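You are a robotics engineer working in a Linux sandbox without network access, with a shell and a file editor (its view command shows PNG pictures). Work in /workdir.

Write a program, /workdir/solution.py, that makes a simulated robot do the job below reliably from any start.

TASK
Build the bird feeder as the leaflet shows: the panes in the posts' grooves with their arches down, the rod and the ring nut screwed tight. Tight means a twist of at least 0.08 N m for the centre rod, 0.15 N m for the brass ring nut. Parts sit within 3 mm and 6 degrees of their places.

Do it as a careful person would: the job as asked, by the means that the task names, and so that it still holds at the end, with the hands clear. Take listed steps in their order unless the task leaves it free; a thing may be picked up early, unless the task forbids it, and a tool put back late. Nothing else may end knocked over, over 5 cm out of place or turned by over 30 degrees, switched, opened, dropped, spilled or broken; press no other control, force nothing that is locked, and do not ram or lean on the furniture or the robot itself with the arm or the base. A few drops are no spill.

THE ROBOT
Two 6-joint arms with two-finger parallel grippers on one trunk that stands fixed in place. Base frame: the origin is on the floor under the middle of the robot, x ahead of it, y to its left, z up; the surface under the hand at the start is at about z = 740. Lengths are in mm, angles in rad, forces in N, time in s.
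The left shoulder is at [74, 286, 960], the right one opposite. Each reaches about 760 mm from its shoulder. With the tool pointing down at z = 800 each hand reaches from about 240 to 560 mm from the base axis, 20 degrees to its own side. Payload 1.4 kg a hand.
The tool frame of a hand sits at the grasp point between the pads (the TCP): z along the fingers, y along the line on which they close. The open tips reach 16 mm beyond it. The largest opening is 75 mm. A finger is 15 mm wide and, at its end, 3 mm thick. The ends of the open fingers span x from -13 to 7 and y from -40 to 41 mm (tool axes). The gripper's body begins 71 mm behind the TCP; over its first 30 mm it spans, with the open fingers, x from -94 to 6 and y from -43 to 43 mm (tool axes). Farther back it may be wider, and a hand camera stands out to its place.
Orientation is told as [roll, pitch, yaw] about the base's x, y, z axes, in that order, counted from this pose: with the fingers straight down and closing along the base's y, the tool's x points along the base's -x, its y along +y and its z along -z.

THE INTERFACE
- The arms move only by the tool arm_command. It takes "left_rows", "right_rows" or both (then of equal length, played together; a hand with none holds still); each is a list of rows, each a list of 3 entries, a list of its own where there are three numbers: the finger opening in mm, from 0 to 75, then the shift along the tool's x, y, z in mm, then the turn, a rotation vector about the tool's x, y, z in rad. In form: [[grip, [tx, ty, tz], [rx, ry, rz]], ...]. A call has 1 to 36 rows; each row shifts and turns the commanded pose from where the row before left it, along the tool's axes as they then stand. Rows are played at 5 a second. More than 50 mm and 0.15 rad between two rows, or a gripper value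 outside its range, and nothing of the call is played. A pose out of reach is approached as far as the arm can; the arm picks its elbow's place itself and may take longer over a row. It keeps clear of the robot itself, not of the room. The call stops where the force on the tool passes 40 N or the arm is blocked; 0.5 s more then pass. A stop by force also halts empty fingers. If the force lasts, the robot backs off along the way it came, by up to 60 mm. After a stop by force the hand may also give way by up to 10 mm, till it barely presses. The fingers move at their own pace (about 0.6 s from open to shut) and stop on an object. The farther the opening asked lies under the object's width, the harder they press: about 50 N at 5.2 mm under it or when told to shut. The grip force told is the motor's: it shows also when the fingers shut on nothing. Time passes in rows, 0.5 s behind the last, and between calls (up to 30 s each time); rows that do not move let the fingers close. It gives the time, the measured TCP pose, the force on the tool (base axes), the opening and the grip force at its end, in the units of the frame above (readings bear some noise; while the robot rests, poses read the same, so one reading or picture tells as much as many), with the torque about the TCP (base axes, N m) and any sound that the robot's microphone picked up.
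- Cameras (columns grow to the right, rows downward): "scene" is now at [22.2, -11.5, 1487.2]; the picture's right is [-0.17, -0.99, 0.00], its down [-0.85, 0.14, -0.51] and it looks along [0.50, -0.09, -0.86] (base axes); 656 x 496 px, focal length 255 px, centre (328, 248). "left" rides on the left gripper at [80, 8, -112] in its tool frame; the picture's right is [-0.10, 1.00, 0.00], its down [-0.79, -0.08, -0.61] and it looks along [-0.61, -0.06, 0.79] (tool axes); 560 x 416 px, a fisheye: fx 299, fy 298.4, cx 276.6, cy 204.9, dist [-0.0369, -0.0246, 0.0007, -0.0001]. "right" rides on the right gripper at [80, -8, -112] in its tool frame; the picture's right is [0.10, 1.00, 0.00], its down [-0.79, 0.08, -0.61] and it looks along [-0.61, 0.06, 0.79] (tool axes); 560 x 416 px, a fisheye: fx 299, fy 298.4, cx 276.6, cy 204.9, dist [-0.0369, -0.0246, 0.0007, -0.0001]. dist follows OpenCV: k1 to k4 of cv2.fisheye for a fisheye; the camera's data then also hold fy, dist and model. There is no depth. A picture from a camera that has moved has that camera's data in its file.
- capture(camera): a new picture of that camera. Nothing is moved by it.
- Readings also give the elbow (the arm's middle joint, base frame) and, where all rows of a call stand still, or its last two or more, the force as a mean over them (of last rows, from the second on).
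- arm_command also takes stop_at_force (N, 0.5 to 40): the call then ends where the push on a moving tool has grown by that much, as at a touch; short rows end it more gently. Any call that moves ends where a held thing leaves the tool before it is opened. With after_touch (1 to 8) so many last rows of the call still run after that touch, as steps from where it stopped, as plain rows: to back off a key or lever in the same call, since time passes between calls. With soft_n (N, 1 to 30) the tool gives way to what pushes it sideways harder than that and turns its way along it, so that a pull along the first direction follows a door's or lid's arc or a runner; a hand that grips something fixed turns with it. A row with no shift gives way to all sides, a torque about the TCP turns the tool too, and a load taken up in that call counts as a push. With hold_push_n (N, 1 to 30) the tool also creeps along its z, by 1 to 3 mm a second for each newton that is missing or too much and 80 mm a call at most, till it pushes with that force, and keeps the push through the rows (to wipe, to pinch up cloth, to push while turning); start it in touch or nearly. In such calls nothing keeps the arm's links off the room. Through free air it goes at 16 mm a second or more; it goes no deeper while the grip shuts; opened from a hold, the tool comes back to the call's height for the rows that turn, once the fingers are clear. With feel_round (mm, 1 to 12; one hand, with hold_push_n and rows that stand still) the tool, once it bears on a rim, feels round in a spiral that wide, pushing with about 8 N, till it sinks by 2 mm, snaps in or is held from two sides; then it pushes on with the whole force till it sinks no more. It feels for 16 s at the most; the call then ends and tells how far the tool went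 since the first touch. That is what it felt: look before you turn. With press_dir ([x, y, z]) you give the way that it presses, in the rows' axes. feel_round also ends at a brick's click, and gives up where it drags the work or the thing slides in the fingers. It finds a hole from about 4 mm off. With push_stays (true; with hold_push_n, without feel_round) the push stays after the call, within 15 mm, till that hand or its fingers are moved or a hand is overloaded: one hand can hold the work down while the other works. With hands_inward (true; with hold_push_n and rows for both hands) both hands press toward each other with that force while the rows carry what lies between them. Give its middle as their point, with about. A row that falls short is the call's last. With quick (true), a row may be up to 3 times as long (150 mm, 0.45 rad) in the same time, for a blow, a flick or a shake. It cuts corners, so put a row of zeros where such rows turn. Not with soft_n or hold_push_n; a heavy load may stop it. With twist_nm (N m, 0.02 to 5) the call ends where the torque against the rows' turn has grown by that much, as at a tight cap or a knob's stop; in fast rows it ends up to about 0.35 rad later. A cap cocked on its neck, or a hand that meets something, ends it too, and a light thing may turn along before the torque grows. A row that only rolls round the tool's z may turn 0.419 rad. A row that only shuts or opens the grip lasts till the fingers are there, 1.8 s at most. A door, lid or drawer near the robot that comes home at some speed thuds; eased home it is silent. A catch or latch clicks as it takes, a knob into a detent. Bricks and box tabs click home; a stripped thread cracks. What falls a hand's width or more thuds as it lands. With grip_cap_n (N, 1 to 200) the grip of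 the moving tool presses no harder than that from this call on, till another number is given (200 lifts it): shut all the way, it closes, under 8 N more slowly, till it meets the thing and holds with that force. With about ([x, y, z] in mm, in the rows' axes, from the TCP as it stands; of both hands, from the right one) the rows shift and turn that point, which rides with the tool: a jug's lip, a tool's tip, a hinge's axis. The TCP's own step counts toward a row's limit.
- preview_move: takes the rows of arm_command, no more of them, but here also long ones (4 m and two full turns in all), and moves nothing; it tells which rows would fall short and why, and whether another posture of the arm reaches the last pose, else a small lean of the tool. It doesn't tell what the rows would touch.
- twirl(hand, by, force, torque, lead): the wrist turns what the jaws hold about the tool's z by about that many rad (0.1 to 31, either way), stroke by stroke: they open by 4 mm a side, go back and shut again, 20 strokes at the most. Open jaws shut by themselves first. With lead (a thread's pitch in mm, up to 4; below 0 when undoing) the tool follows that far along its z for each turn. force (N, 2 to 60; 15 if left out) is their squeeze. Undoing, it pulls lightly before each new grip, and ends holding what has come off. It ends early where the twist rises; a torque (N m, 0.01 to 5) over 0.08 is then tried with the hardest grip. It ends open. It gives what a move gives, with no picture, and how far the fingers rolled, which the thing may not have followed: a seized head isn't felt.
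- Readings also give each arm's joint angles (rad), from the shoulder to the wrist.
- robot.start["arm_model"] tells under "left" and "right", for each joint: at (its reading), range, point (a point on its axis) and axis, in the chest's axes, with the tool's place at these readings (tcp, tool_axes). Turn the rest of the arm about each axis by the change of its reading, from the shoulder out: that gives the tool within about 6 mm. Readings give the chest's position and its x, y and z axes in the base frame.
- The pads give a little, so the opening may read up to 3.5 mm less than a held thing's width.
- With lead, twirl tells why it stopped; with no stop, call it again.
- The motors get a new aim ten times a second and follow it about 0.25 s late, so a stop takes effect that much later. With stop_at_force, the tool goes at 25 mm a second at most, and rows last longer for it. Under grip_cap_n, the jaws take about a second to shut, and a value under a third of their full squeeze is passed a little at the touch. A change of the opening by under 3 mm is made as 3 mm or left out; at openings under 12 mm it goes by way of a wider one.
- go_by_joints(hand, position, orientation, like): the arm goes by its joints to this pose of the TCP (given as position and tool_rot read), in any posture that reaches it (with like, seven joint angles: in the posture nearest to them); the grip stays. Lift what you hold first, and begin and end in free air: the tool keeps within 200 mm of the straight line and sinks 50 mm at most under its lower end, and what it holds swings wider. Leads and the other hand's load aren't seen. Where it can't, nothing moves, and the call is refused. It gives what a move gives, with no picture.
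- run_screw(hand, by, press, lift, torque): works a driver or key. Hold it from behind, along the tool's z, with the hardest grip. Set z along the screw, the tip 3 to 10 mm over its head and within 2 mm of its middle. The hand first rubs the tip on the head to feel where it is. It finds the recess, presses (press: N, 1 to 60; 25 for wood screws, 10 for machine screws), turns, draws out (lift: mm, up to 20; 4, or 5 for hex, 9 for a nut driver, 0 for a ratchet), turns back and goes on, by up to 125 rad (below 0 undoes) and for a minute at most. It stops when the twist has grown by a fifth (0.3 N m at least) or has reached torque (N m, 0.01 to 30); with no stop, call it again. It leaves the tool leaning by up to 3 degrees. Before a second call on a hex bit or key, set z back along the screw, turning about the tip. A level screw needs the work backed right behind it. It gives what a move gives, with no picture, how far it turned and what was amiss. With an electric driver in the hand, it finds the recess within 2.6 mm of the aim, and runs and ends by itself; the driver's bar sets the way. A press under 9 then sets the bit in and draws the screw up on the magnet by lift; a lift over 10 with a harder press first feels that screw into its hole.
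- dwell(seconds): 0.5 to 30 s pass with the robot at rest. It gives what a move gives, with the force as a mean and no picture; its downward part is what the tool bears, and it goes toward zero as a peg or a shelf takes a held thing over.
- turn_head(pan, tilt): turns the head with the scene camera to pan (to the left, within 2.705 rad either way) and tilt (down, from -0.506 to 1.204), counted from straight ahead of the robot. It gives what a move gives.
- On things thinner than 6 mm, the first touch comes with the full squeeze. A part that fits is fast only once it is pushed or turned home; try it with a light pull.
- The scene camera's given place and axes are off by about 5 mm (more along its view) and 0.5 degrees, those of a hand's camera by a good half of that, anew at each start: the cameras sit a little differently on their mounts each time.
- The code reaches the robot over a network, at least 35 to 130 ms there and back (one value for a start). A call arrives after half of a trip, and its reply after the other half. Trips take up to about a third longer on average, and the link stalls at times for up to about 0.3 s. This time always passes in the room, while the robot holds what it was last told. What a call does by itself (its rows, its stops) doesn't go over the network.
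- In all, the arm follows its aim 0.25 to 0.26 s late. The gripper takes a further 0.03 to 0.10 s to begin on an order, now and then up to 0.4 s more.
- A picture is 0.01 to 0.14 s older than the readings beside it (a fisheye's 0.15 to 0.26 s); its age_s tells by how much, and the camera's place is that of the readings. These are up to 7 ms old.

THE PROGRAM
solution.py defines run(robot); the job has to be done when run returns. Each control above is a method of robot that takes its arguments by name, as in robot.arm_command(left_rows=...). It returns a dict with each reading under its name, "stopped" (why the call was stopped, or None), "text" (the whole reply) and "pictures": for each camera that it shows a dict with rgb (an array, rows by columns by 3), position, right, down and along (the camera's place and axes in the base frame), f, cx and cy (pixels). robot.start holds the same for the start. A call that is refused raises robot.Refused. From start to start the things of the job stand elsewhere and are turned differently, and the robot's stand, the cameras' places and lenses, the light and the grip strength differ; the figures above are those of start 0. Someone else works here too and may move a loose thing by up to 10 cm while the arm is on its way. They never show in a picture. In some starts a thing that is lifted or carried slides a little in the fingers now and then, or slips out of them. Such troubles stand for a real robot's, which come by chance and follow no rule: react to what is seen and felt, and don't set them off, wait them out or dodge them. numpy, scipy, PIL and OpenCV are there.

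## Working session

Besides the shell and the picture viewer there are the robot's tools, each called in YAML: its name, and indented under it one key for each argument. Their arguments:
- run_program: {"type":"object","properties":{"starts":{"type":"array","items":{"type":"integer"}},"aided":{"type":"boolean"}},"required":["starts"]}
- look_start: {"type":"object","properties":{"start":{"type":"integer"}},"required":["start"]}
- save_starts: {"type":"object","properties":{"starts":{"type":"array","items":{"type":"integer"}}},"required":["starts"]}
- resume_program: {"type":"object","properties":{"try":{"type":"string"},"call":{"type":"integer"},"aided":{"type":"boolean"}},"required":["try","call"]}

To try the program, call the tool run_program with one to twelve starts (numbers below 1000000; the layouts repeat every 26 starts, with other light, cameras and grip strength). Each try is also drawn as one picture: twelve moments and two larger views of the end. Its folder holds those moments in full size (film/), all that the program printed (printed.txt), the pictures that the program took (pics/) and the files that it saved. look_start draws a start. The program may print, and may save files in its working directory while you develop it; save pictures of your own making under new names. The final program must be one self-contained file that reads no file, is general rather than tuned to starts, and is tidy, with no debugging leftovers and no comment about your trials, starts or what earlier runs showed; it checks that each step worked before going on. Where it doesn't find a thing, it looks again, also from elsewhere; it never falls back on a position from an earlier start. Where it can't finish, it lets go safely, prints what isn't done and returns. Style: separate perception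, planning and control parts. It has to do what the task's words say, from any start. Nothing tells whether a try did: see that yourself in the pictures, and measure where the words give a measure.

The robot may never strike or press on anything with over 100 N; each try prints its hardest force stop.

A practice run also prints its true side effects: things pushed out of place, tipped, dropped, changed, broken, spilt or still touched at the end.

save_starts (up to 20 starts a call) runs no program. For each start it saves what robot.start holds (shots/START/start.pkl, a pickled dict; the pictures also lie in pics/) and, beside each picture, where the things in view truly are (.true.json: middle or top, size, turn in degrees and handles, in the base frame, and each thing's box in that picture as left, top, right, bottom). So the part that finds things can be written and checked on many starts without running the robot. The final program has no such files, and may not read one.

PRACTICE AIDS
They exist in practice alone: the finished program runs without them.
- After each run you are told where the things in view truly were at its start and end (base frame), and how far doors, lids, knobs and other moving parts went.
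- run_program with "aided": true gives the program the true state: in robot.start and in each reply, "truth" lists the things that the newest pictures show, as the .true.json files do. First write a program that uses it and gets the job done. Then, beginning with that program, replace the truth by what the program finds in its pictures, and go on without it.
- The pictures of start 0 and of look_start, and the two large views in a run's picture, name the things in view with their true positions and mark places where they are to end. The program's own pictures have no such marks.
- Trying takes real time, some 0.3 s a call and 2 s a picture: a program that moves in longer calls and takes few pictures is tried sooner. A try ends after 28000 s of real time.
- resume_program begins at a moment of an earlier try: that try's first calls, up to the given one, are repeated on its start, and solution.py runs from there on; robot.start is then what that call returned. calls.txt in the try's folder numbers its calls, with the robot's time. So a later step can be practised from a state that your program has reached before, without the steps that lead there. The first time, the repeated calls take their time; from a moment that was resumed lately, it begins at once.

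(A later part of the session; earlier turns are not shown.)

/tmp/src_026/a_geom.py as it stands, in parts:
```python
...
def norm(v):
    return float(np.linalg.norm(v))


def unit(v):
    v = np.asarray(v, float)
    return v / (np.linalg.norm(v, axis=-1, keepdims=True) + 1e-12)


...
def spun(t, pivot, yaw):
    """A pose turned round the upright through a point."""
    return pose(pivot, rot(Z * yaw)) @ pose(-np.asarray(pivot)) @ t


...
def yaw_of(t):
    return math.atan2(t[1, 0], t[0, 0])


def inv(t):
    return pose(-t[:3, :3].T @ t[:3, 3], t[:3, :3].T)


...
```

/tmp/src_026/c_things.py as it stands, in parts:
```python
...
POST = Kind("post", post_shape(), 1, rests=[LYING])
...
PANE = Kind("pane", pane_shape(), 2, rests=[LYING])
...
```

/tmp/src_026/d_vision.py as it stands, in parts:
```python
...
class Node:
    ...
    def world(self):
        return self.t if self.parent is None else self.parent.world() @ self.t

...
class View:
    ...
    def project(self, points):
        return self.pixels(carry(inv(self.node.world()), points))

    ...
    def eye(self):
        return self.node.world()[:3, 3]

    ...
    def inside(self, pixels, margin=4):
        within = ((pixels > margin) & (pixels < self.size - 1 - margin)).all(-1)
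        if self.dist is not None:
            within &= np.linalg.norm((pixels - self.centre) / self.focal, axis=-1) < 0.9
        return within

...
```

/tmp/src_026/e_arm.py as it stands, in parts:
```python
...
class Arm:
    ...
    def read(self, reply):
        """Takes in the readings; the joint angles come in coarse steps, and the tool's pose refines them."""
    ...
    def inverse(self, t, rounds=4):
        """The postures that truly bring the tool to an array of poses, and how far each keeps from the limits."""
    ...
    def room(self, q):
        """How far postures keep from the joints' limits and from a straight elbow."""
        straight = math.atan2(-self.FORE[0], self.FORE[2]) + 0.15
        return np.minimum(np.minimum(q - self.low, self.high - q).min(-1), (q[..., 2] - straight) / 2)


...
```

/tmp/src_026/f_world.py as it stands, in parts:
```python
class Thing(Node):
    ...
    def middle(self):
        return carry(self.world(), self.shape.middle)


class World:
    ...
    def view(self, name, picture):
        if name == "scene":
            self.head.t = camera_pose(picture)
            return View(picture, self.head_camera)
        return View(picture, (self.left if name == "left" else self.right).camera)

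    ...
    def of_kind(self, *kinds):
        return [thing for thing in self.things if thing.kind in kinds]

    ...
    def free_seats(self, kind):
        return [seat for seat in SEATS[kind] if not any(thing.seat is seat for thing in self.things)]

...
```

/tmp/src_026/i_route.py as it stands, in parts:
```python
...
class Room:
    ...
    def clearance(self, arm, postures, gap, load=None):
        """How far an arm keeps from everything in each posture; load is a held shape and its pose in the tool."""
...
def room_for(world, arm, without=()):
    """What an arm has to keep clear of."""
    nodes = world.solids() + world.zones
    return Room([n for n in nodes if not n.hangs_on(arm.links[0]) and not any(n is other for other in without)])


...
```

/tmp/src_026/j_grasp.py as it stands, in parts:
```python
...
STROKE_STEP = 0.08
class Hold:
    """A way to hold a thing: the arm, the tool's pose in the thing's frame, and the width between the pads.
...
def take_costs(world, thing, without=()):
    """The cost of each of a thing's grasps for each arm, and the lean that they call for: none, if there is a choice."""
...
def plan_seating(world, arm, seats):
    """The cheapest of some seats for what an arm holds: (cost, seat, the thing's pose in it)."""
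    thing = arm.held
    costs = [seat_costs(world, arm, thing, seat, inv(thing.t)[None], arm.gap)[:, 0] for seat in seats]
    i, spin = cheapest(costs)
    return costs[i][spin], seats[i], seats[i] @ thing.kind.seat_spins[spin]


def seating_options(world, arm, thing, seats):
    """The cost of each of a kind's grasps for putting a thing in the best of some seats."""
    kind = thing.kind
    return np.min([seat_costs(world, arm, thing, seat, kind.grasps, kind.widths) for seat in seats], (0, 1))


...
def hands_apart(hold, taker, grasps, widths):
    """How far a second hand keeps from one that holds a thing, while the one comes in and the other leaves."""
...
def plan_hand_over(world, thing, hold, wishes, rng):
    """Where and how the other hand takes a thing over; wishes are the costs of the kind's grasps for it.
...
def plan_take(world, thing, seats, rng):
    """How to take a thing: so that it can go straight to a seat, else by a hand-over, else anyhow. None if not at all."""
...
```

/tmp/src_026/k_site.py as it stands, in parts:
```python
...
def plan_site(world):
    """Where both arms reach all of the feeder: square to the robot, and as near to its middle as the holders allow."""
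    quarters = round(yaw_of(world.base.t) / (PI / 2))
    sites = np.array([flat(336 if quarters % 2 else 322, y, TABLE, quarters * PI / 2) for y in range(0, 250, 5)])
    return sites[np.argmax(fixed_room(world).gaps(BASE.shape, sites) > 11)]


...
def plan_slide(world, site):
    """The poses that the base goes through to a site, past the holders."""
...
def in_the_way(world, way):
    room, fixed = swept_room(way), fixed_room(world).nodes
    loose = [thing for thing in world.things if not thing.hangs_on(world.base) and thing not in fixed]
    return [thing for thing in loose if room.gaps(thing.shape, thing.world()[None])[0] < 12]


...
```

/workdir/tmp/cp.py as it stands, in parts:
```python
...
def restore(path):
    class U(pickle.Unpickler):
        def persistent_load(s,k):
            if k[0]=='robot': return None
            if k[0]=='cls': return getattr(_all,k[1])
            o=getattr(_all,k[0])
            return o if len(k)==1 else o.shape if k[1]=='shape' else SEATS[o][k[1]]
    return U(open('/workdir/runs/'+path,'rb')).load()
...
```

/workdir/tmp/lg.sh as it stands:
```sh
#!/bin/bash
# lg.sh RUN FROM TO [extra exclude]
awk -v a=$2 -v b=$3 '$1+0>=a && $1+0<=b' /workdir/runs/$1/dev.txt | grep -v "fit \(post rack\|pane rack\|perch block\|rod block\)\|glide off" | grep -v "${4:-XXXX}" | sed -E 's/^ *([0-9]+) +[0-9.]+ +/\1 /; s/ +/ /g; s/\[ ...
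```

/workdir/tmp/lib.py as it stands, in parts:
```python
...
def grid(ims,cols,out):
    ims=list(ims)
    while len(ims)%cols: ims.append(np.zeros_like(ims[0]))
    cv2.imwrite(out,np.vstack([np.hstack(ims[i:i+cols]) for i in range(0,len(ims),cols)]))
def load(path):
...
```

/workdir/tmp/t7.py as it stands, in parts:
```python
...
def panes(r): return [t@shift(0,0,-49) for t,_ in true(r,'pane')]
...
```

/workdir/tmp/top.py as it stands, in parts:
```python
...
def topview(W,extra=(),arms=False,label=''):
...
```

```bash
cd /workdir; cat src/g_find.py
```

```text
# ======================================================================================================================
# Perception: finding things by colour and silhouette
# ======================================================================================================================

# For each colour: the range of hue (degrees), of saturation, and of brightness against the table's.
COLOURS = {"red": (-47, -10, 0.27, 9, -9, 9), "copper": (-52, -20, 0.35, 9, -9, 9), "wood": (-71, -47, 0.22, 9, -9, 9),
           "yellow": (-100, -70, 0.5, 9, -9, 9), "brass": (-105, -66, 0.25, 9, -9, 9),
           "green": (-178, -120, 0.17, 9, -9, 0.1), "glass": (-195, -110, 0.12, 9, 0.08, 9),
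           "blue": (-240, -205, 0.36, 9, -9, 0), "table": (-245, -195, 0.13, 0.33, -0.8, 0.3),
           "steel": (-270, 90, 0, 0.11, -0.6, 9), "paper": (-270, 90, 0, 0.14, 0.15, 9)}


class Ground:
    """A view laid out on the table's plane, in square cells: which of them are in sight, and their colours."""

    def __init__(self, view, low, high, cell, robot):
        self.low, self.cell, self.eye = np.asarray(low, float), cell, view.eye()
        x, y = np.meshgrid(np.arange(low[0], high[0], cell), np.arange(low[1], high[1], cell))
        self.points = np.stack([x, y, np.full_like(x, TABLE)], -1)
        pixels = view.project(self.points)
        self.seen = view.inside(pixels, 2)
        coarse = self.points[::3, ::3]
        hidden = np.zeros(coarse.shape[:2], np.uint8)
        for node in robot:
            back = inv(node.world())
            swell = 15.0 if node.name == "arm" else 0.5 + 0.012 * norm(carry(back, self.eye))
            eye, points = carry(back, self.eye), carry(back, coarse.reshape(-1, 3))
            if in_front(node.shape, eye, points):
                hidden |= node.shape.hides(eye, points, swell).reshape(hidden.shape)
        hidden = cv2.dilate(np.kron(hidden, np.ones((3, 3), np.uint8)), np.ones((3, 3), np.uint8))
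        self.seen &= hidden[:x.shape[0], :x.shape[1]] == 0
        r, g, b = np.moveaxis(np.log(view.sample(pixels) + 8), -1, 0)
        tones, usual = np.stack([r - g, b - g, g], -1), vec(-0.17, 0.13, 5.0)
        table = self.seen & (np.abs(tones - usual) < (0.13, 0.11, 0.4)).all(-1)
        if table.sum() > 0.1 * self.seen.sum() + 50:
            tones += usual - np.median(tones[table], 0)
        self.hue = (np.degrees(np.arctan2(tones[..., 1], tones[..., 0])) + 270) % 360 - 270
        self.saturation, self.light = np.hypot(tones[..., 0], tones[..., 1]), tones[..., 2] - usual[2]

    def mask(self, colour):
        mask = self.seen.copy()
        for values, (low, high) in zip((self.hue, self.saturation, self.light), np.reshape(COLOURS[colour], (3, 2))):
            mask &= (values >= low) & (values <= high)
        return mask.astype(np.uint8)

    def _outlines(self, shape, t):
        """The convex outlines, in cells, that a shape's solids cover."""
        outlines = []
        for _, corners, _ in shape.solids:
            sight = carry(t, corners) - self.eye
            cast = self.eye[:2] + sight[:, :2] * (TABLE - self.eye[2]) / np.minimum(sight[:, 2:], -20)
            outlines.append(cv2.convexHull(((cast - self.low) / self.cell).astype(np.float32))[:, 0])
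        return outlines

    @staticmethod
    def _paint(outlines, origin, size):
        image = np.zeros(size[::-1], np.uint8)
        for outline in outlines:
            cv2.fillConvexPoly(image, np.rint(8 * (outline - origin)).astype(np.int32), 1, cv2.LINE_8, 3)
        return image

    def cover(self, node, margin=3.0):
        """Takes the cells out of sight that a known thing covers; on wood, what has a vivid colour still shows."""
        covered = self._paint(self._outlines(node.shape, node.world()), 0, self.seen.shape[::-1])
        covered = cv2.dilate(covered, disc(margin / self.cell)) > 0
        if node.shape.colour == "wood":
            covered &= (self.mask("green") | self.mask("blue")) == 0
        self.seen &= ~covered

    def match(self, mask, shape, t, reach):
        """The best overlap of a shape's silhouette with a mask, within reach of pose t: (score, pose)."""
        outlines = self._outlines(shape, t)
        ring = max(2, round(5 / self.cell))
        origin = np.floor(np.vstack(outlines).min(0)).astype(int) - ring
        size = np.ceil(np.vstack(outlines).max(0)).astype(int) + ring + 1 - origin
        if size.max() > 400:
            return 0.0, t
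        inner = self._paint(outlines, origin, tuple(size))
        border = cv2.dilate(inner, disc(ring)) - inner
        reach = np.ceil(np.divide(reach, self.cell)).astype(int) * np.ones(2, int)
        move = np.c_[np.eye(2), reach - origin]
        colour, seen = (cv2.warpAffine(image, move, tuple(size + 2 * reach), flags=cv2.INTER_NEAREST)
                        for image in (mask, self.seen.view(np.uint8)))
        hit, spill, shown = (cv2.matchTemplate(image, kernel, cv2.TM_CCORR)
                             for image, kernel in ((colour, inner), (colour, border), (seen, inner)))
        score = hit / (0.6 * shown + 0.4 * inner.sum() + spill)
        row, column = np.unravel_index(score.argmax(), score.shape)
        return float(score.max()), shift(*(vec(column, row) - reach) * self.cell, 0) @ t

    def locate(self, shape, rests):
        """The poses at which a shape best explains the patches of its colour: [(score, pose)], the best first.

        Each rest is a pose of the shape over the table's origin, and the turn after which it looks the same.
        """
        mask = self.mask(shape.colour)
        count, labels, boxes, _ = cv2.connectedComponentsWithStats(cv2.dilate(mask, disc(6 / self.cell)))
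        least = 0.15 * ConvexHull(carry(rests[0][0], shape.solids[0][1])[:, :2]).volume / self.cell ** 2
        found = []
        for label in np.flatnonzero(np.bincount(labels[mask > 0], minlength=count) > max(least, 6)):
            middle = np.r_[self.low + (boxes[label, :2] + boxes[label, 2:4] / 2) * self.cell, TABLE]
            reach = boxes[label, 2:4] * self.cell / 2
            for rest, period in rests:
                height = carry(rest, shape.middle)[2]
                spot = middle + (self.eye - middle) * height / (self.eye[2] - TABLE) - carry(rest, shape.middle)
                pivot = spot + carry(rest, shape.middle)
                yaws = np.arange(0, period, 0.2) if period else [0]
                score, t = max((self.match(mask, shape, spun(pose(spot) @ rest, pivot, yaw), reach) for yaw in yaws),
                               key=first)
                for yaws in ((-0.07, 0, 0.07), (-0.025, 0, 0.025)):
                    score, t = max((self.match(mask, shape, spun(t, carry(t, shape.middle), yaw), 12)
                                    for yaw in (yaws if period else [0])), key=first)
                found.append((score * (1 if rest is rests[0][0] else 0.85), t))
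        return sorted(found, key=first, reverse=True)

    def table_sides(self):
        """Between which values of y the table lies."""
        band = (self.points[0, :, 0] > 200) & (self.points[0, :, 0] < 650)
        share = self.mask("table")[:, band].sum(1) / (self.seen[:, band].sum(1) + 10)
        on = np.flatnonzero(cv2.blur(share[:, None], (1, 5))[:, 0] > 0.3)
        return self.points[on[[0, -1]], 0, 1] if len(on) else self.points[[0, -1], 0, 1]

    def leaflet(self, sides):
        """The ends of the lower edge of the sheet that stands on the table, if there is one."""
        x, y = self.points[..., 0], self.points[..., 1]
        paper = self.mask("paper") & (x > 450) & (x < 900) & (y > sides[0] + 20) & (y < sides[1] - 20)
        paper = cv2.morphologyEx(paper, cv2.MORPH_CLOSE, disc(10 / self.cell))
        paper = cv2.morphologyEx(paper, cv2.MORPH_OPEN, disc(10 / self.cell))
        _, labels, boxes, _ = cv2.connectedComponentsWithStats(paper)
        if len(boxes) < 2 or boxes[1:, 4].max() * self.cell ** 2 < 8000:
            return None
        sheet = self.points[labels == 1 + boxes[1:, 4].argmax()]
        foot = sheet[sheet[:, 0] < sheet[:, 0].min() + 60]
        return foot[:, 0].min(), foot[:, 1].min(), foot[:, 1].max()


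def disc(radius):
    return cv2.getStructuringElement(cv2.MORPH_ELLIPSE, (2 * round(radius) + 1,) * 2)


def first(pair):
    return pair[0]


def mark_bounds(world, ground):
    """Notes the table's sides, and as zones to keep out of: the neighbouring tables and the leaflet."""
    world.sides = ground.table_sides()
    boxes = [((300, world.sides[0] - 30, TABLE), (1200, -1500, 950)), ((300, world.sides[1] + 30, TABLE), (1200, 1500, 950))]
    leaflet = ground.leaflet(world.sides)
    if leaflet:
        boxes.append(((leaflet[0] - 5, leaflet[1] - 10, TABLE), (leaflet[0] + 200, leaflet[2] + 10, 1060)))
    world.zones = [Node(pose(), None, zone_shape(*box), "zone") for box in boxes]


def unexplained(world, view, middle, reach, cell, sought=None):
    """The part of the table round a point that a view shows, without what is known to be there."""
    low, high = np.maximum(middle[:2] - reach, (150, -900)), np.minimum(middle[:2] + reach, (900, 1000))
    ground = Ground(view, low, high, cell, [node for node in world.blinds() if node not in world.things])
    if world.sides is None:
        mark_bounds(world, ground)
    x, y = ground.points[..., 0], ground.points[..., 1]
    ground.seen &= (y > world.sides[0] - 40) & (y < world.sides[1] - 8)
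    for zone in world.zones[2:]:
        ground.seen &= (x < zone.shape.low[0] + 5) | (y < zone.shape.low[1])
    for thing in world.things:
        if sought is None or not thing.hangs_on(sought):
            ground.cover(thing, 6)
    return ground


def candidates(world, ground, kind):
    """Where a thing of some kind may be, by its silhouette: [(score, pose, holder or None)], the best first."""
    if kind in (POST_RACK, PANE_RACK):
        part, _, places = STOCK[kind]
        found = [(score, t, None) for score, t in ground.locate(joined_shape(part.shape, places), [(pose(), PI)])]
    else:
        found = [(score, t, None) for score, t in ground.locate(kind.shape, kind.rests)]
    if kind is PERCH:
        for block, slot in itertools.product(world.of_kind(PERCH_BLOCK), PERCH_SLOTS):
            found.append((ground.match(ground.mask("green"), kind.shape, block.world() @ slot, 8)[0] + 0.1, slot, block))

    def refutals(t, holder):
        middle = carry(Node(t, holder).world(), kind.shape.middle)
        return sum(other is kind and norm(middle - where) < 25 for other, where in world.refuted)

    found = [(score - 0.25 * refutals(t, holder), t, holder) for score, t, holder in found]
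    return sorted((each for each in found if each[0] > 0.3), key=first, reverse=True)


def niches(world, thing):
    """The free places near a thing, in holders or on the base, that are made for its kind: [(pose, holder)]."""
    places = [(seat, world.base) for seat in SEATS.get(thing.kind, ()) if world.of_kind(BASE)]
    places += [(t, holder) for holder in world.of_kind(*STOCK) if STOCK[holder.kind][0] is thing.kind
               for t in STOCK[holder.kind][2]]
    taken = [other.world()[:3, 3] for other in world.of_kind(thing.kind) if other is not thing]
    return [(t, holder) for t, holder in places for at in [(holder.world() @ t)[:3, 3]]
            if norm((at - thing.middle())[:2]) < 90 and all(norm(at - other) > 15 for other in taken)]


def put(world, thing, t, holder, spread):
    """Takes a thing to be at a candidate's place."""
    if holder:
        world.stand(thing, holder, t, STOCK[holder.kind][1] if holder.kind in STOCK else thing.kind.entry)
    else:
        world.lay(thing, t, spread, 0.01 + 4 / max(thing.shape.radius, 20))


WANTED = {POST_RACK: 1, PANE_RACK: 1, BASE: 1, PERCH_BLOCK: 1, FRAME: 1, ROD_BLOCK: 1, ROOF: 1, CONE: 1, PERCH: 4,
          CUP: 2, WASHER: 1, NUT: 1, ROD: 1, POST: 4, PANE: 4}


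def missing(world):
    """The kinds of which too few are known; what comes in a holder counts only once that is known."""
    awaited = [STOCK[holder][0] for holder in STOCK if not world.of_kind(holder)]
    return [kind for kind, count in WANTED.items() if len(world.of_kind(kind)) < count and kind not in awaited]


def survey(world, view, middle, reach, cell):
    """Adds the missing things that a view shows round a point."""
    ground = unexplained(world, view, middle, reach, cell)
    for kind in missing(world):
        while kind in missing(world):
            found = candidates(world, ground, kind)
            if not found:
                break
            _, t, holder = found[0]
            if kind in STOCK:
                t = flat(*t[:3, 3], wrap(yaw_of(t), 2 * PI / kind.folds))
            added = [Thing(kind, t)]
            put(world, added[0], t, holder, 4 * cell)
            if kind in STOCK:
                part, depth, places = STOCK[kind]
                for place in places:
                    added.append(Thing(part, place))
                    world.stand(added[-1], added[0], place, depth)
            world.things += added
            if kind.shape.radius > 70:
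                world.measure(view, added[0])
            for thing in added:
                ground.cover(thing, 8)


def rediscover(world, view, thing):
    """Looks for a thing round where it was thought to be; tells whether it was found, and takes in where."""
    was, trials = thing.middle(), []
    ground = unexplained(world, view, was, 130 + thing.shape.radius, 1.5 + thing.shape.radius / 150, thing)
    others = [node for node in world.blinds() if not node.hangs_on(thing)]
    for score, t, holder in candidates(world, ground, thing.kind)[:4] + [(0.6, *niche) for niche in niches(world, thing)]:
        t = min(t @ thing.kind.spins, key=lambda each: norm(offset(thing.t, each)[3:]))
        double = Node(t, holder, thing.shape)
        belief = Belief(double, np.diag(vec(4, 4, 4, 0.05, 0.05, 0.05) ** 2))
        share = fit(view, double, belief, others + [double], (7, 5, 3, 2)).share()
        if share > 0.45:
            trials.append((score + share - norm(carry(double.world(), thing.shape.middle) - was) / 500, t, double))
    if not trials:
        return False
    _, t, double = max(trials, key=first)
    if thing.parent is double.parent and world.try_fit(view, thing, start=double.t).surprise < 12:
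        if world.measure(view, thing, 0.45, start=double.t):
            return True
    put(world, thing, t, double.parent, 20.0)
    return world.measure(view, thing, 0.45, start=double.t)
```

```bash
cd /workdir/tmp; cat > q4.py <<'E'
from cp import *
job=restore('026_start13/cp0816.pkl'); W=job.world; arm=W.left; th=arm.held
tool=arm.tool.world(); room=room_for(W,arm)
angles=np.arange(0,1,STROKE_STEP)
q,m=arm.inverse([spun(tool,th.world()[:3,3],-a) for a in angles]); print(tool.round(2)); print(q.round(2)); print(m); print(room.clearance(arm,q,arm.gap+8)); print(arm.low,arm.high)
E
python3 q4.py; grep -n "TROUBLE\|CHECKP" ../runs/026_start14/dev.txt | head -20 | cut -c1-120
```

```text
[[ -0.15  -0.27   0.95 318.25]
 [ -0.04   0.96   0.27   3.57]
 [ -0.99  -0.    -0.16 960.42]
 [  0.     0.     0.     1.  ]]
[[ 1.25  0.37  1.85  0.73  2.94  1.34]
 [ 1.24  0.25  2.06  0.24  2.9   0.94]
 [ 1.24  0.18  2.21 -0.11  2.85  0.66]
 [ 1.23  0.14  2.31 -0.34  2.77  0.48]
 [ 1.21  0.1   2.39 -0.49  2.69  0.37]
 [ 1.2   0.07  2.45 -0.6   2.6   0.28]
 [ 1.17  0.04  2.51 -0.67  2.5   0.22]
 [ 1.14  0.    2.56 -0.73  2.4   0.17]
 [ 1.11 -0.03  2.6  -0.77  2.29  0.13]
 [ 1.07 -0.05  2.64 -0.8   2.17  0.1 ]
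 [ 1.03 -0.08  2.67 -0.82  2.05  0.07]
 [ 0.98 -0.1   2.69 -0.84  1.92  0.05]
 [ 0.93 -0.11  2.71 -0.85  1.79  0.02]]
[ 0.169  0.202  0.26   0.334  0.311  0.245  0.189  0.14   0.098  0.061  0.031  0.008 -0.009]
[9.013 9.006 8.999 8.992 8.985 8.978 8.972 8.966 8.961 8.956 8.951 8.947 8.943]
[-2.583 -1.536  0.035 -1.536  0.035 -2.059] [3.019 2.059 2.7   1.536 3.107 2.059]
24:  21   60.3  CHECKPOINT step
36:  30   79.6    TROUBLE the left arm stopped: stopped in row 9 (left hand): the held thing left the tool; the commande
73:  56  124.1  CHECKPOINT step
227: 158  383.0  CHECKPOINT rod
280: 191  442.7  CHECKPOINT cone
324: 215  493.8  CHECKPOINT cup
379: 242  540.1  CHECKPOINT cup
432: 270  589.6  CHECKPOINT post
493: 296  631.2  CHECKPOINT post
501: 299  642.3      TROUBLE the post wasn't seen in front of the fingers
570: 330  686.4  CHECKPOINT post
582: 339  705.6    TROUBLE no free place for the post
585: 339  705.6    TROUBLE no free place for the post
588: 339  705.6    TROUBLE no free place for the post
591: 339  705.6    TROUBLE no free place for the post
625: 339  705.6  CHECKPOINT failed
```

```bash
cd /workdir; tmp/lg.sh 026_start14 330 339 "fit+* \(base\)" | head -24; tmp/lg.sh 026_start14 22 45 "fit+* \(base\)" | head -30;  tmp/lg.sh 026_start38 21 52 "fit+* \(base\)" | head -60
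```

```text
330 fit post R n32 sh0.63/0.65 su2 d[-0.3 0.3 0.1][0 -2 -1]
330 -> None h 0.1 err[-0.6 0.31][-0 0 4] bias[0.1 -0.2 0.2]
330 CHECKPOINT post
330 install post
330 bring post ([45 -45 25])
330 take right[0 1 60]z[0 -0.2 -0.98] post
331 close_on right[0 1 60]z[0 -0.2 -0.98] post
334 fit post R n123 sh0.87/0.70 su1 d[0.1 -0.1 -0.2][-8 -6 16]
337 grip (0,200.00) right tcp[554.1 -220.6 816.9] gap15.4 F 54.1 M 0.0 0.0 spring 0.03
339 fit post R n96 sh0.80/0.71 su3 d[-0 -1.6 -1.6][-11 3 29]
339 fit post R n96 sh0.80/0.71 su3 d[-0 -1.6 -1.6][-11 3 29]
339 TROUBLE no free place for the post
339 install post
339 bring post ([45 -45 25])
339 TROUBLE no free place for the post
339 install post
339 bring post ([45 -45 25])
339 TROUBLE no free place for the post
339 install post
339 bring post ([45 -45 25])
339 TROUBLE no free place for the post
339 Traceback (most recent call last):
339 CHECKPOINT failed
339 Traceback (most recent call last):
22 close_on left[2 -44 20]z[0 0 -1] frame
24 fit frame L n227 sh0.86/0.81 su9 d[0.5 1.7 0.2][1 1 -2]
27 grip (0,200.00) left tcp[301.9 245.1 756.1] gap27.4 F 54.1 M 0.05 0.03 spring 0.01
29 fit frame L n210 sh0.83/0.81 su0 d[-0.4 -0 -0.3][0 3 2]
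29 fit frame L n210 sh0.83/0.81 su0 d[-0.4 -0 -0.3][0 3 2]
29 put_down left [285.6 328.2 740 ]
30 TROUBLE the left arm stopped: stopped in row 9 (left hand): the held thing left the tool; the commanded pose is now t
30 place_base
30 find cup left
32 fit cup L n72 sh0.51/0.52 su0 d[-3.2 -2.7 -0 ][-0 0 -97]
32 fit cup L n72 sh0.51/0.52 su0 d[-3.2 -2.7 -0 ][-0 0 -97]
32 take left[0 0 33]z[0 0 -1] cup
32 close_on left[0 0 33]z[0 0 -1] cup
34 fit cup L n94 sh0.60/0.63 su2 d[0.3 -0.1 0.2][0 1 31]
37 grip (0,20.00) left tcp[319.4 99 772.6] gap34.7 F 16.0 M 0.01 -0.06 spring -0.01
39 fit cup L n71 sh0.53/0.53 su1 d[-0.4 -0.2 1.4][-7 9 -0]
39 fit cup L n71 sh0.53/0.53 su1 d[-0.4 -0.2 1.4][-7 9 -0]
39 fit+ cup L n71 sh0.51/0.51 su0 d[-1.2 -0.3 2 ][-7 18 -0]
39 put_down left [404.6 272.2 740 ]
41 let_go left 35.70 14
42 grip (49.70) left tcp[405.2 273 772.2] gap49.8 F 0.0 M -0.04 -0.02 spring -0.01
43 drag left[-1 83 44]z[-0 0 -1] <19>
43 close_on left[-1 83 44]z[-0 0 -1] base
21 CHECKPOINT step
21 place_base
21 find perch None
24 fit perch L n97 sh0.78/0.74 su1 d[2.3 0.3 -2.3][15 19 26]
24 fit perch L n97 sh0.78/0.74 su1 d[2.3 0.3 -2.3][15 19 26]
24 find perch right
27 fit perch R n110 sh0.83/0.79 su1 d[0.3 -0 3.6][-8 4 17]
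27 fit perch R n110 sh0.83/0.79 su1 d[0.3 -0 3.6][-8 4 17]
27 take left[-51 16 22]z[0.6 -0.79 -0.12] perch
28 close_on left[-51 16 22]z[0.6 -0.79 -0.12] perch
30 fit perch L n99 sh0.74/0.67 su3 d[0.3 -0.5 -0.3][-10 4 -15]
33 grip (0,200.00) left tcp[370 -72.2 759.5] gap10.6 F 54.2 M -0.04 -0.01 spring 0.01
35 fit perch L n40 sh0.57/0.58 su4 d[1.4 1.5 -1 ][-8 28 16]
35 fit perch L n40 sh0.57/0.58 su4 d[1.4 1.5 -1 ][-8 28 16]
35 fit+ perch L n38 sh0.66/0.70 su2 d[4.3 0.5 -1.1][-24 26 29]
35 rake left perch
36 TROUBLE the left arm stopped: stopped in row 11 (left hand): the held thing left the tool; the commanded pose is now 
36 place_base
36 take left[20 6 30]z[-0.39 -0.46 -0.8 ] perch
36 close_on left[20 6 30]z[-0.39 -0.46 -0.8 ] perch
38 fit perch L n90 sh0.74/0.80 su4 d[0.1 -0.4 -0.5][-31 -14 4]
41 grip (0,200.00) left tcp[555.6 -86.9 787.9] gap10.6 F 54.3 M 0.0 0.03 spring -0.01
44 fit perch L n47 sh0.75/0.79 su4 d[-0.3 -0.6 -2 ][-2 8 -9]
44 fit perch L n47 sh0.75/0.79 su4 d[-0.3 -0.6 -2 ][-2 8 -9]
44 rake left perch
50 find perch left
52 fit perch L n52 sh0.57/0.59 su0 d[-12.1 0.1 9 ][3 22 -10]
52 fit perch L n52 sh0.57/0.59 su0 d[-12.1 0.1 9 ][3 22 -10]
52 TROUBLE no free place for the perch
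52 place_base
52 TROUBLE no free place for the perch
52 place_base
52 TROUBLE no free place for the perch
52 Traceback (most recent call last):
52 CHECKPOINT failed
52 Traceback (most recent call last):
```

```bash
cd /workdir; grep -n "TROUBLE" runs/026_start29/dev.txt runs/026_start37/dev.txt | cut -c1-150; tmp/lg.sh 026_start29 738 766 "fit+* \(base\|frame\)" | head -50
```

```text
runs/026_start29/dev.txt:1240: 668 1309.7      TROUBLE the fingers shut to 4 mm on the perch
runs/026_start29/dev.txt:1251: 672 1327.7      TROUBLE the perch wasn't seen in front of the fingers
runs/026_start29/dev.txt:1429: 765 1510.7    TROUBLE the left arm stopped: stopped in row 6 (left hand): the held thing left the tool; the commanded p
runs/026_start29/dev.txt:1438: 768 1522.2    TROUBLE the roof is out of reach
runs/026_start29/dev.txt:1441: 768 1522.2    TROUBLE the roof is out of reach
runs/026_start29/dev.txt:1444: 768 1522.2    TROUBLE the roof is out of reach
runs/026_start37/dev.txt:35:  26   73.0     TROUBLE the perch wasn't seen in front of the fingers
runs/026_start37/dev.txt:861: 481  994.0     TROUBLE the pane sticks on its way down
runs/026_start37/dev.txt:1204: 633 1255.1    TROUBLE the perch sticks on its way down
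runs/026_start37/dev.txt:1271: 667 1330.2     TROUBLE the right arm stopped: stopped in row 4 (right hand): the held thing left the tool; the commande
runs/026_start37/dev.txt:1377: 729 1473.7      TROUBLE the fingers shut to 0 mm on the perch
runs/026_start37/dev.txt:1394: 738 1499.5      TROUBLE the fingers shut to 0 mm on the perch
runs/026_start37/dev.txt:1405: 747 1526.2      TROUBLE the fingers shut to 0 mm on the perch
runs/026_start37/dev.txt:1421: 756 1553.8      TROUBLE the fingers shut to 0 mm on the perch
740 -> True h 3.8 err[0.42 0.18][-6 -1 1] bias[0.8 0.2 0.2]
740 descend 0.00
741 -> None h -0.5 err[0.24 0.17][-6 -4 1] bias[0.7 0.1 0.2]
742 leave
742 let_go right 11.60
743 grip (19.60) right tcp[326.6 -96.7 797.2] gap19.5 F 0.1 M -0.01 -0.02 spring -0.01
745 fit perch L n43 sh0.57/0.59 su3 d[0 -1 -0.3][4 0 -15]
746 fit perch R n54 sh0.78/0.79 su2 d[-0.6 0.3 -0.3][1 5 -1]
746 -> None h -0.5 err[-0.42 -0.65][5 5 -16] bias[0.7 0.1 0.2]
746 CHECKPOINT perch
746 install roof
746 bring roof ([0 0 137])
746 take left[-5 0 59]z[0.56 -0 -0.83] roof
747 close_on left[-5 0 59]z[0.56 -0 -0.83] roof
749 fit roof L n131 sh0.85/0.85 su6 d[0.2 1.3 -0.5][0 -5 -2]
752 grip (0,200.00) left tcp[445.2 328.7 808 ] gap27.1 F 57.0 M 0.01 0.0 spring -0.0
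755 fit roof L n128 sh0.93/0.91 su0 d[0.3 0.2 -0.2][4 -7 -0]
755 fit roof L n128 sh0.93/0.91 su0 d[0.3 0.2 -0.2][4 -7 -0]
755 approach
757 fit roof L n128 sh0.94/0.93 su1 d[-0 -0 0.1][-1 0 -1]
757 fit roof L n128 sh0.94/0.93 su1 d[-0 -0 0.1][-1 0 -1]
759 fit roof R n80 sh0.87/0.87 su3 d[-0.4 -1 0.3][4 -0 1]
759 fit roof R n80 sh0.87/0.87 su3 d[-0.4 -1 0.3][4 -0 1]
759 fit rod R n71 sh0.82/0.79 su3 d[0 -0 -0.5][-1 0 -3]
759 -> None h 108.4 err[-5.59 -2.49][-0 29 4] bias[0 0 0]
759 descend 99.50
760 -> None h 98.6 err[0.13 0.95][6 8 -1] bias[-0.1 -0.6 0 ]
760 align 84.50 [0 0]
763 fit roof L n129 sh0.94/0.93 su1 d[0.3 -0 -0.3][-1 -1 0]
763 fit roof L n129 sh0.94/0.93 su1 d[0.3 -0 -0.3][-1 -1 0]
764 fit roof R n119 sh0.94/0.93 su10 d[-0.9 0.4 -0.4][-2 2 1]
764 fit roof R n119 sh0.94/0.93 su10 d[-0.9 0.4 -0.4][-2 2 1]
764 fit rod R n51 sh0.77/0.62 su0 d[0 0 -0][-0 -0 -0]
765 TROUBLE the left arm stopped: stopped in row 6 (left hand): the held thing left the tool; the commanded pose is now 
765 install roof
765 bring roof ([0 0 137])
765 find roof None
```

```bash
cd /workdir; tmp/lg.sh 026_start37 690 756 "fit+* \(base\|frame\)" | uniq | head -90
```

```text
692 fit perch L n45 sh0.71/0.73 su2 d[0.9 0.4 -1.5][1 -12 1]
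692 -> None h 12.5 err[0.23 0.78][-0 -15 -0] bias[-0.7 0.6 0.7]
692 probe 11.00
695 -> True h 3.9 err[1.21 -0.42][-1 -2 -2] bias[-0.7 0.6 0.7]
695 descend 0.00
696 -> None h -0.1 err[1.09 -0.24][-1 -2 -2] bias[-1.4 0.8 0.7]
697 leave
697 let_go left 11.70
698 grip (19.70) left tcp[246.1 145 809.5] gap19.8 F 0.1 M -0.01 0.0 spring 0.0
700 fit perch L n89 sh0.80/0.80 su3 d[-0.4 -0.8 -0.4][2 5 2]
700 -> None h -0.3 err[-0.37 -0.75][2 5 2] bias[-1.4 0.8 0.7]
700 CHECKPOINT perch
700 install perch
700 bring perch ([-0 -83 39])
700 find perch right
703 fit perch R n98 sh0.78/0.76 su1 d[1.9 -0.3 -0.3][-15 -13 -16]
703 take right[-23 15 20]z[0.6 -0.8 0 ] perch
703 close_on right[-23 15 20]z[0.6 -0.8 0 ] perch
705 fit perch R n96 sh0.74/0.77 su3 d[0.4 0.3 0.4][9 5 11]
708 grip (0,200.00) right tcp[667.5 -159.9 759.9] gap10.3 F 50.1 M -0.06 -0.05 spring -0.0
711 fit perch R n50 sh0.66/0.71 su4 d[2.1 -0.4 -0.5][-5 1 5]
711 hand_over right [0.63 0.56 2.11 -1.01 1.03 -1.63] left[23 -3 30]z[-0.72 0.22 -0.66]
712 close_on left[23 -3 30]z[-0.72 0.22 -0.66] perch
714 fit perch L n86 sh0.71/0.71 su6 d[-1.2 0.5 0.8][19 -0 -1]
717 grip (0,200.00) left tcp[471.4 114.9 973.9] gap10.4 F 50.6 M -0.05 0.05 spring -0.01
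717 let_go right 11.30
718 grip (19.30) right tcp[479.7 65 970 ] gap19.4 F 0.1 M -0.04 -0.02 spring -0.03
720 fit perch L n38 sh0.64/0.67 su2 d[-0.5 1.1 -0.1][25 -5 -4]
720 hand_over left [0.21 0.49 1.9 -0.67 0.51 -0.54] right[-29 10 20]z[0.82 -0.57 0 ]
722 close_on right[-29 10 20]z[0.82 -0.57 0 ] perch
724 fit perch R n84 sh0.91/0.89 su7 d[-0.4 -1 1 ][17 -1 10]
727 grip (0,200.00) right tcp[529.6 -0 1012 ] gap0.0 F 35.1 M -0.01 0.04 spring -0.09
727 let_go right 12.00
728 grip (20.00) right tcp[529.4 0.3 1011.8] gap20.0 F 0.1 M 0.04 0.01 spring 0.0
729 TROUBLE the fingers shut to 0 mm on the perch
729 install perch
729 bring perch ([-0 -83 39])
729 hand_over left [0.74 0.37 2.23 -0.68 1.04 0.72] right[-27 13 20]z[0.6 -0.8 0 ]
731 close_on right[-27 13 20]z[0.6 -0.8 0 ] perch
733 fit perch R n78 sh0.83/0.78 su5 d[-0.9 -4.6 1.2][-1 23 58]
736 grip (0,200.00) right tcp[356.4 -150.2 943.9] gap0.0 F 38.2 M -0.02 0.04 spring -0.01
736 let_go right 12.00
737 grip (20.00) right tcp[357.1 -148.5 943.7] gap20.0 F 0.8 M 0.04 0.0 spring -0.03
738 TROUBLE the fingers shut to 0 mm on the perch
738 install perch
738 bring perch ([-0 -83 39])
738 hand_over left [0.54 0.68 1.71 -0.55 0.86 -0.74] right[-29 10 20]z[0.82 -0.57 0 ]
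740 close_on right[-29 10 20]z[0.82 -0.57 0 ] perch
742 fit perch R n86 sh0.87/0.85 su14 d[2.5 1.3 0.8][112 77 25]
745 grip (0,200.00) right tcp[516.7 -139.5 959.4] gap0.0 F 37.9 M -0.02 -0.02 spring -0.19
745 let_go right 12.00
746 grip (20.00) right tcp[515.6 -136 959 ] gap20.0 F 0.0 M -0.02 -0.06 spring -0.09
747 TROUBLE the fingers shut to 0 mm on the perch
747 install perch
747 bring perch ([-0 -83 39])
747 hand_over left [0.76 0.55 1.95 -0.36 1.33 0.06] right[-27 13 20]z[0.6 -0.8 0 ]
749 close_on right[-27 13 20]z[0.6 -0.8 0 ] perch
751 fit perch R n88 sh0.80/0.73 su1 d[-1.7 1.5 -1.2][-20 -16 1]
754 grip (0,200.00) right tcp[428 -143.6 870 ] gap0.0 F 38.8 M -0.01 0.01 spring 0.01
754 let_go right 12.00
755 grip (20.00) right tcp[428.3 -143.4 869.7] gap20.0 F 0.1 M 0.01 0.0 spring -0.03
756 TROUBLE the fingers shut to 0 mm on the perch
756 Traceback (most recent call last):
756 CHECKPOINT failed
756 Traceback (most recent call last):
```

```bash
cd /workdir/tmp; cat > q5.py <<'E'
from cp import *
from top import topview
job=restore('026_start14/cp0339.pkl'); W=job.world; arm=W.right; th=arm.held; seats=W.free_seats(POST)
print(inv(th.t).round(2))
for a in W.arms: w=seating_options(W,a,th,seats); print(a.name,np.isfinite(w).sum(),w.min().round(2),[ (POST.grasps[i][:3,3].round().tolist(),POST.grasps[i][:3,2].round(1).tolist()) for i in np.argsort(w)[:4]])
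print(plan_seating(W,arm,seats)[0])
hold=Hold(arm,inv(th.t),arm.gap)
print('apart',np.sort(hands_apart(hold,W.left,POST.grasps,POST.widths))[::-1][:10])
print(plan_hand_over(W,th,hold,job.rng.uniform(0,1,len(POST.grasps)),job.rng))
im=[topview(W,label='14')]
job=restore('026_start14/cp0330.pkl'); W=job.world; th=[t for t in W.of_kind(POST) if t.seat is None][0]
for k in range(3):
    h=plan_take(W,th,W.free_seats(POST),job.rng); print(h.arm.name,h.grasp[:3,3].round(),h.grasp[:3,2].round(2),h.grasp[:3,1].round(1))
tk=take_costs(W,th)[0]; print(np.isfinite(tk).sum((1,2)))
job=restore('026_start38/cp0021.pkl'); W=job.world; im.append(topview(W,label='38')); site=plan_site(W); way=plan_slide(W,site); print(site[:3,3],yaw_of(site),[(t.name,t.middle().round()) for t in in_the_way(W,way)]); print(np.c_[way[:,:2,3],[yaw_of(t) for t in way]][::3].round(2))
grid(im,2,'o.png')
E
python3 q5.py; cat ../src/k_site.py
```

```text
[[ 0.03  1.   -0.   -0.12]
 [ 0.98 -0.03 -0.19  1.25]
 [-0.19  0.   -0.98 62.79]
 [ 0.    0.    0.    1.  ]]
left 27 0.22 [([0.0, -3.0, 86.0], [0.0, 0.7, -0.7]), ([0.0, -3.0, 85.0], [0.0, 0.8, -0.5]), ([0.0, -7.0, 58.0], [0.0, 0.8, -0.5]), ([0.0, -6.0, 59.0], [0.0, 0.7, -0.7])]
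right 0 inf [([0.0, 2.0, 82.0], [0.0, -1.0, 0.0]), ([0.0, 2.0, 82.0], [0.0, -1.0, -0.2]), ([0.0, 3.0, 83.0], [0.0, -0.9, -0.4]), ([0.0, 3.0, 85.0], [0.0, -0.8, -0.5])]
inf
apart [ 1.393  1.266  0.882  0.799  0.732  0.562  0.32  -0.805 -1.152 -1.575]
None
right [ 0.  1. 60.] [ 0.   -0.2  -0.98] [1. 0. 0.]
right [ 0.  1. 60.] [ 0.   -0.2  -0.98] [1. 0. 0.]
right [ 0.  1. 60.] [ 0.   -0.2  -0.98] [1. 0. 0.]
[ 0 32]
[336.   0. 740.] 1.5707963267948966 [('perch', array([669.,  98., 745.])), ('perch', array([ 376., -124.,  745.]))]
[[543.71  98.18   1.57]
 [514.03  98.18   1.57]
 [484.36  98.18   1.57]
 [454.69  98.18   1.57]
 [425.02  98.18   1.57]
 [395.34  98.18   1.57]
 [365.67  98.18   1.57]
 [336.    98.18   1.57]
 [336.    68.72   1.57]
 [336.    39.27   1.57]
 [336.     9.82   1.57]]


# ======================================================================================================================
# Planning: the place to build at
# ======================================================================================================================

def fixed_room(world):
    holders = world.of_kind(PERCH_BLOCK, *STOCK)
    return Room([thing for thing in world.things if any(map(thing.hangs_on, holders))] + world.zones + [world.plate])


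def plan_site(world):
    """Where both arms reach all of the feeder: square to the robot, and as near to its middle as the holders allow."""
    quarters = round(yaw_of(world.base.t) / (PI / 2))
    sites = np.array([flat(336 if quarters % 2 else 322, y, TABLE, quarters * PI / 2) for y in range(0, 250, 5)])
    return sites[np.argmax(fixed_room(world).gaps(BASE.shape, sites) > 11)]


def sliding(a, b):
    """The poses that the base goes through from a to b."""
    way = offset(a, b)
    return np.array([between(a, b, share) for share in np.linspace(0, 1, int(norm(way[:3]) / 10 + abs(way[5]) * 15) + 2)])


def plan_slide(world, site):
    """The poses that the base goes through to a site, past the holders."""
    start, room, ways = world.base.t, fixed_room(world), []
    least = min(8, room.gaps(BASE.shape, start[None])[0] - 2)
    (x0, y0), (x1, y1) = start[:2, 3], site[:2, 3]
    for x, y, turned in itertools.product(np.linspace(x0, x1, 4), (y0, (y0 + y1) / 2, *(max(y0, y1) + vec(15, 35, 60))),
                                          (0.3, 1.0)):
        via = flat(x, y, TABLE, yaw_of(start) + turned * wrap(yaw_of(site) - yaw_of(start)))
        ways.append(np.vstack([sliding(start, via), sliding(via, site)[1:]]))
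    for way in [sliding(start, site)] + sorted(ways, key=len):
        if room.gaps(BASE.shape, way).min() > least:
            return way
    raise Trouble("no way for the base past the holders")


def swept_room(way):
    """The space that the base needs on its way and at its end."""
    around = zone_shape((-145, -115, 0), (145, 115, RIM))
    return Room([Node(t, None, BASE.shape) for t in way[::3]] + [Node(way[-1], None, around)])


def in_the_way(world, way):
    room, fixed = swept_room(way), fixed_room(world).nodes
    loose = [thing for thing in world.things if not thing.hangs_on(world.base) and thing not in fixed]
    return [thing for thing in loose if room.gaps(thing.shape, thing.world()[None])[0] < 12]


def plan_drag(world, way):
    """The hold on the base's rim that takes it farthest along a way, and through how many of its poses."""
    room, best = still_room(world, [world.base]), []
    grasps = all_grasps(BASE).reshape(-1, 4, 4)
    widths, along = np.tile(BASE.widths, 2), unit(way[-1, :3, 3] - way[0, :3, 3])
    lever = np.abs(cross((way[0] @ grasps)[:, :3, 3] - way[0, :3, 3], along)[:, 2])
    for arm in world.arms:
        costs = np.array([grasp_costs(arm, room, BASE, t, grasps, widths + TAKE_GAP, 0) for t in way[::2]])
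        costs = np.maximum.accumulate(costs, 0)
        total = costs + np.tile(BASE.costs, 2) + lever / 60 + 6 * np.linspace(1, 0, len(costs))[:, None]
        if len(costs) > 1:
            total[0] = np.inf
        reached, i = cheapest(total)
        count = len(way) if reached == len(costs) - 1 else 2 * reached + 1
        best.append((total[reached, i], Hold(arm, grasps[i], widths[i]), count))
    if not np.isfinite(min(best, key=first)[0]):
        raise Trouble("no hold on the base")
    return min(best, key=first)[1:]
```

View /workdir/tmp/o.png

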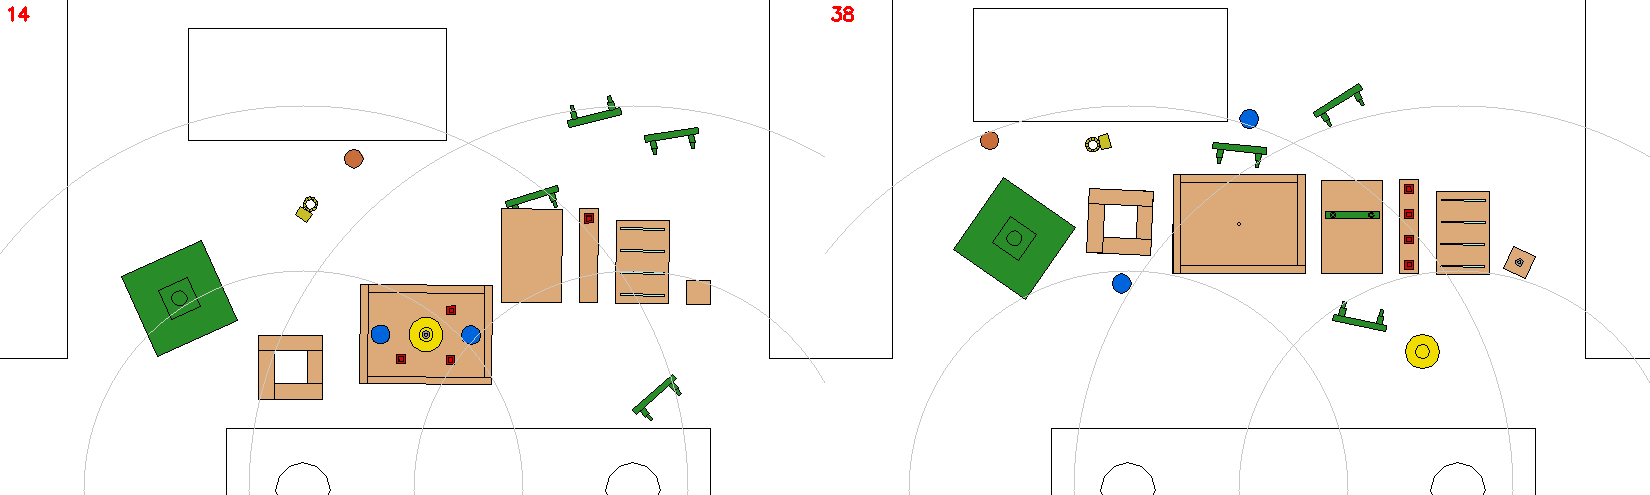

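```bash
cd /workdir/tmp; cat > q6.py <<'E'
from cp import *
ims=[]
def crop(view,p,half,scale):
    c=view.project(p); x0,y0=np.clip(np.rint(c-half).astype(int),0,view.size-2*half)
    im=cv2.resize(view.rgb[y0:y0+2*half,x0:x0+2*half,::-1].astype(np.uint8),None,fx=scale,fy=scale,interpolation=cv2.INTER_CUBIC); return np.ascontiguousarray(im[::-1,::-1])
run='026_start16'
cps=[l.split() for l in open(f'/workdir/runs/{run}/dev.txt') if 'CHECKPOINT' in l]; print([(c[0],c[-1]) for c in cps])
L=load(run); 
def best(kind,cp,a,b,n):
    W=restore(f'{run}/cp{cp:04d}.pkl').world; out=[]
    for i,(nm,kw,r,tag) in enumerate(L[:b]):
        if 'left_position' in r: W.read(r)
        if nm=='capture' and i>=a and kw['camera']!='scene':
            v=W.view(kw['camera'],r['pictures'][kw['camera']])
            for t in W.of_kind(kind):
                if t.seat is not None and v.inside(v.project(t.middle()),60):
                    s=t.middle()-v.eye(); out.append((norm(s)+150*abs(unit(s)[2]),i,crop(v,t.middle(),100,2)))
    out.sort(key=lambda x:x[0]); seen=[]; res=[]
    for d,i,im in out:
        if all(abs(i-j)>8 for j in seen): seen.append(i); res.append(im)
    return res[:n]
posts=[int(c[0]) for c in cps if c[-1]=='post']; panes=[int(c[0]) for c in cps if c[-1]=='pane']
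ims=best(POST,posts[-1],posts[1],panes[1],4)+best(PANE,panes[-1],panes[2],panes[3]+120,4)
grid(ims,4,'o.png')
E
python3 q6.py
```

```text
[('21', 'step'), ('51', 'step'), ('144', 'rod'), ('180', 'cone'), ('215', 'cup'), ('246', 'cup'), ('273', 'post'), ('313', 'post'), ('342', 'post'), ('388', 'post'), ('420', 'pane'), ('452', 'pane'), ('488', 'pane'), ('540', 'pane'), ('569', 'frame'), ('602', 'perch'), ('628', 'perch'), ('666', 'perch'), ('708', 'perch'), ('742', 'roof'), ('770', 'washer'), ('888', 'nut')]
```

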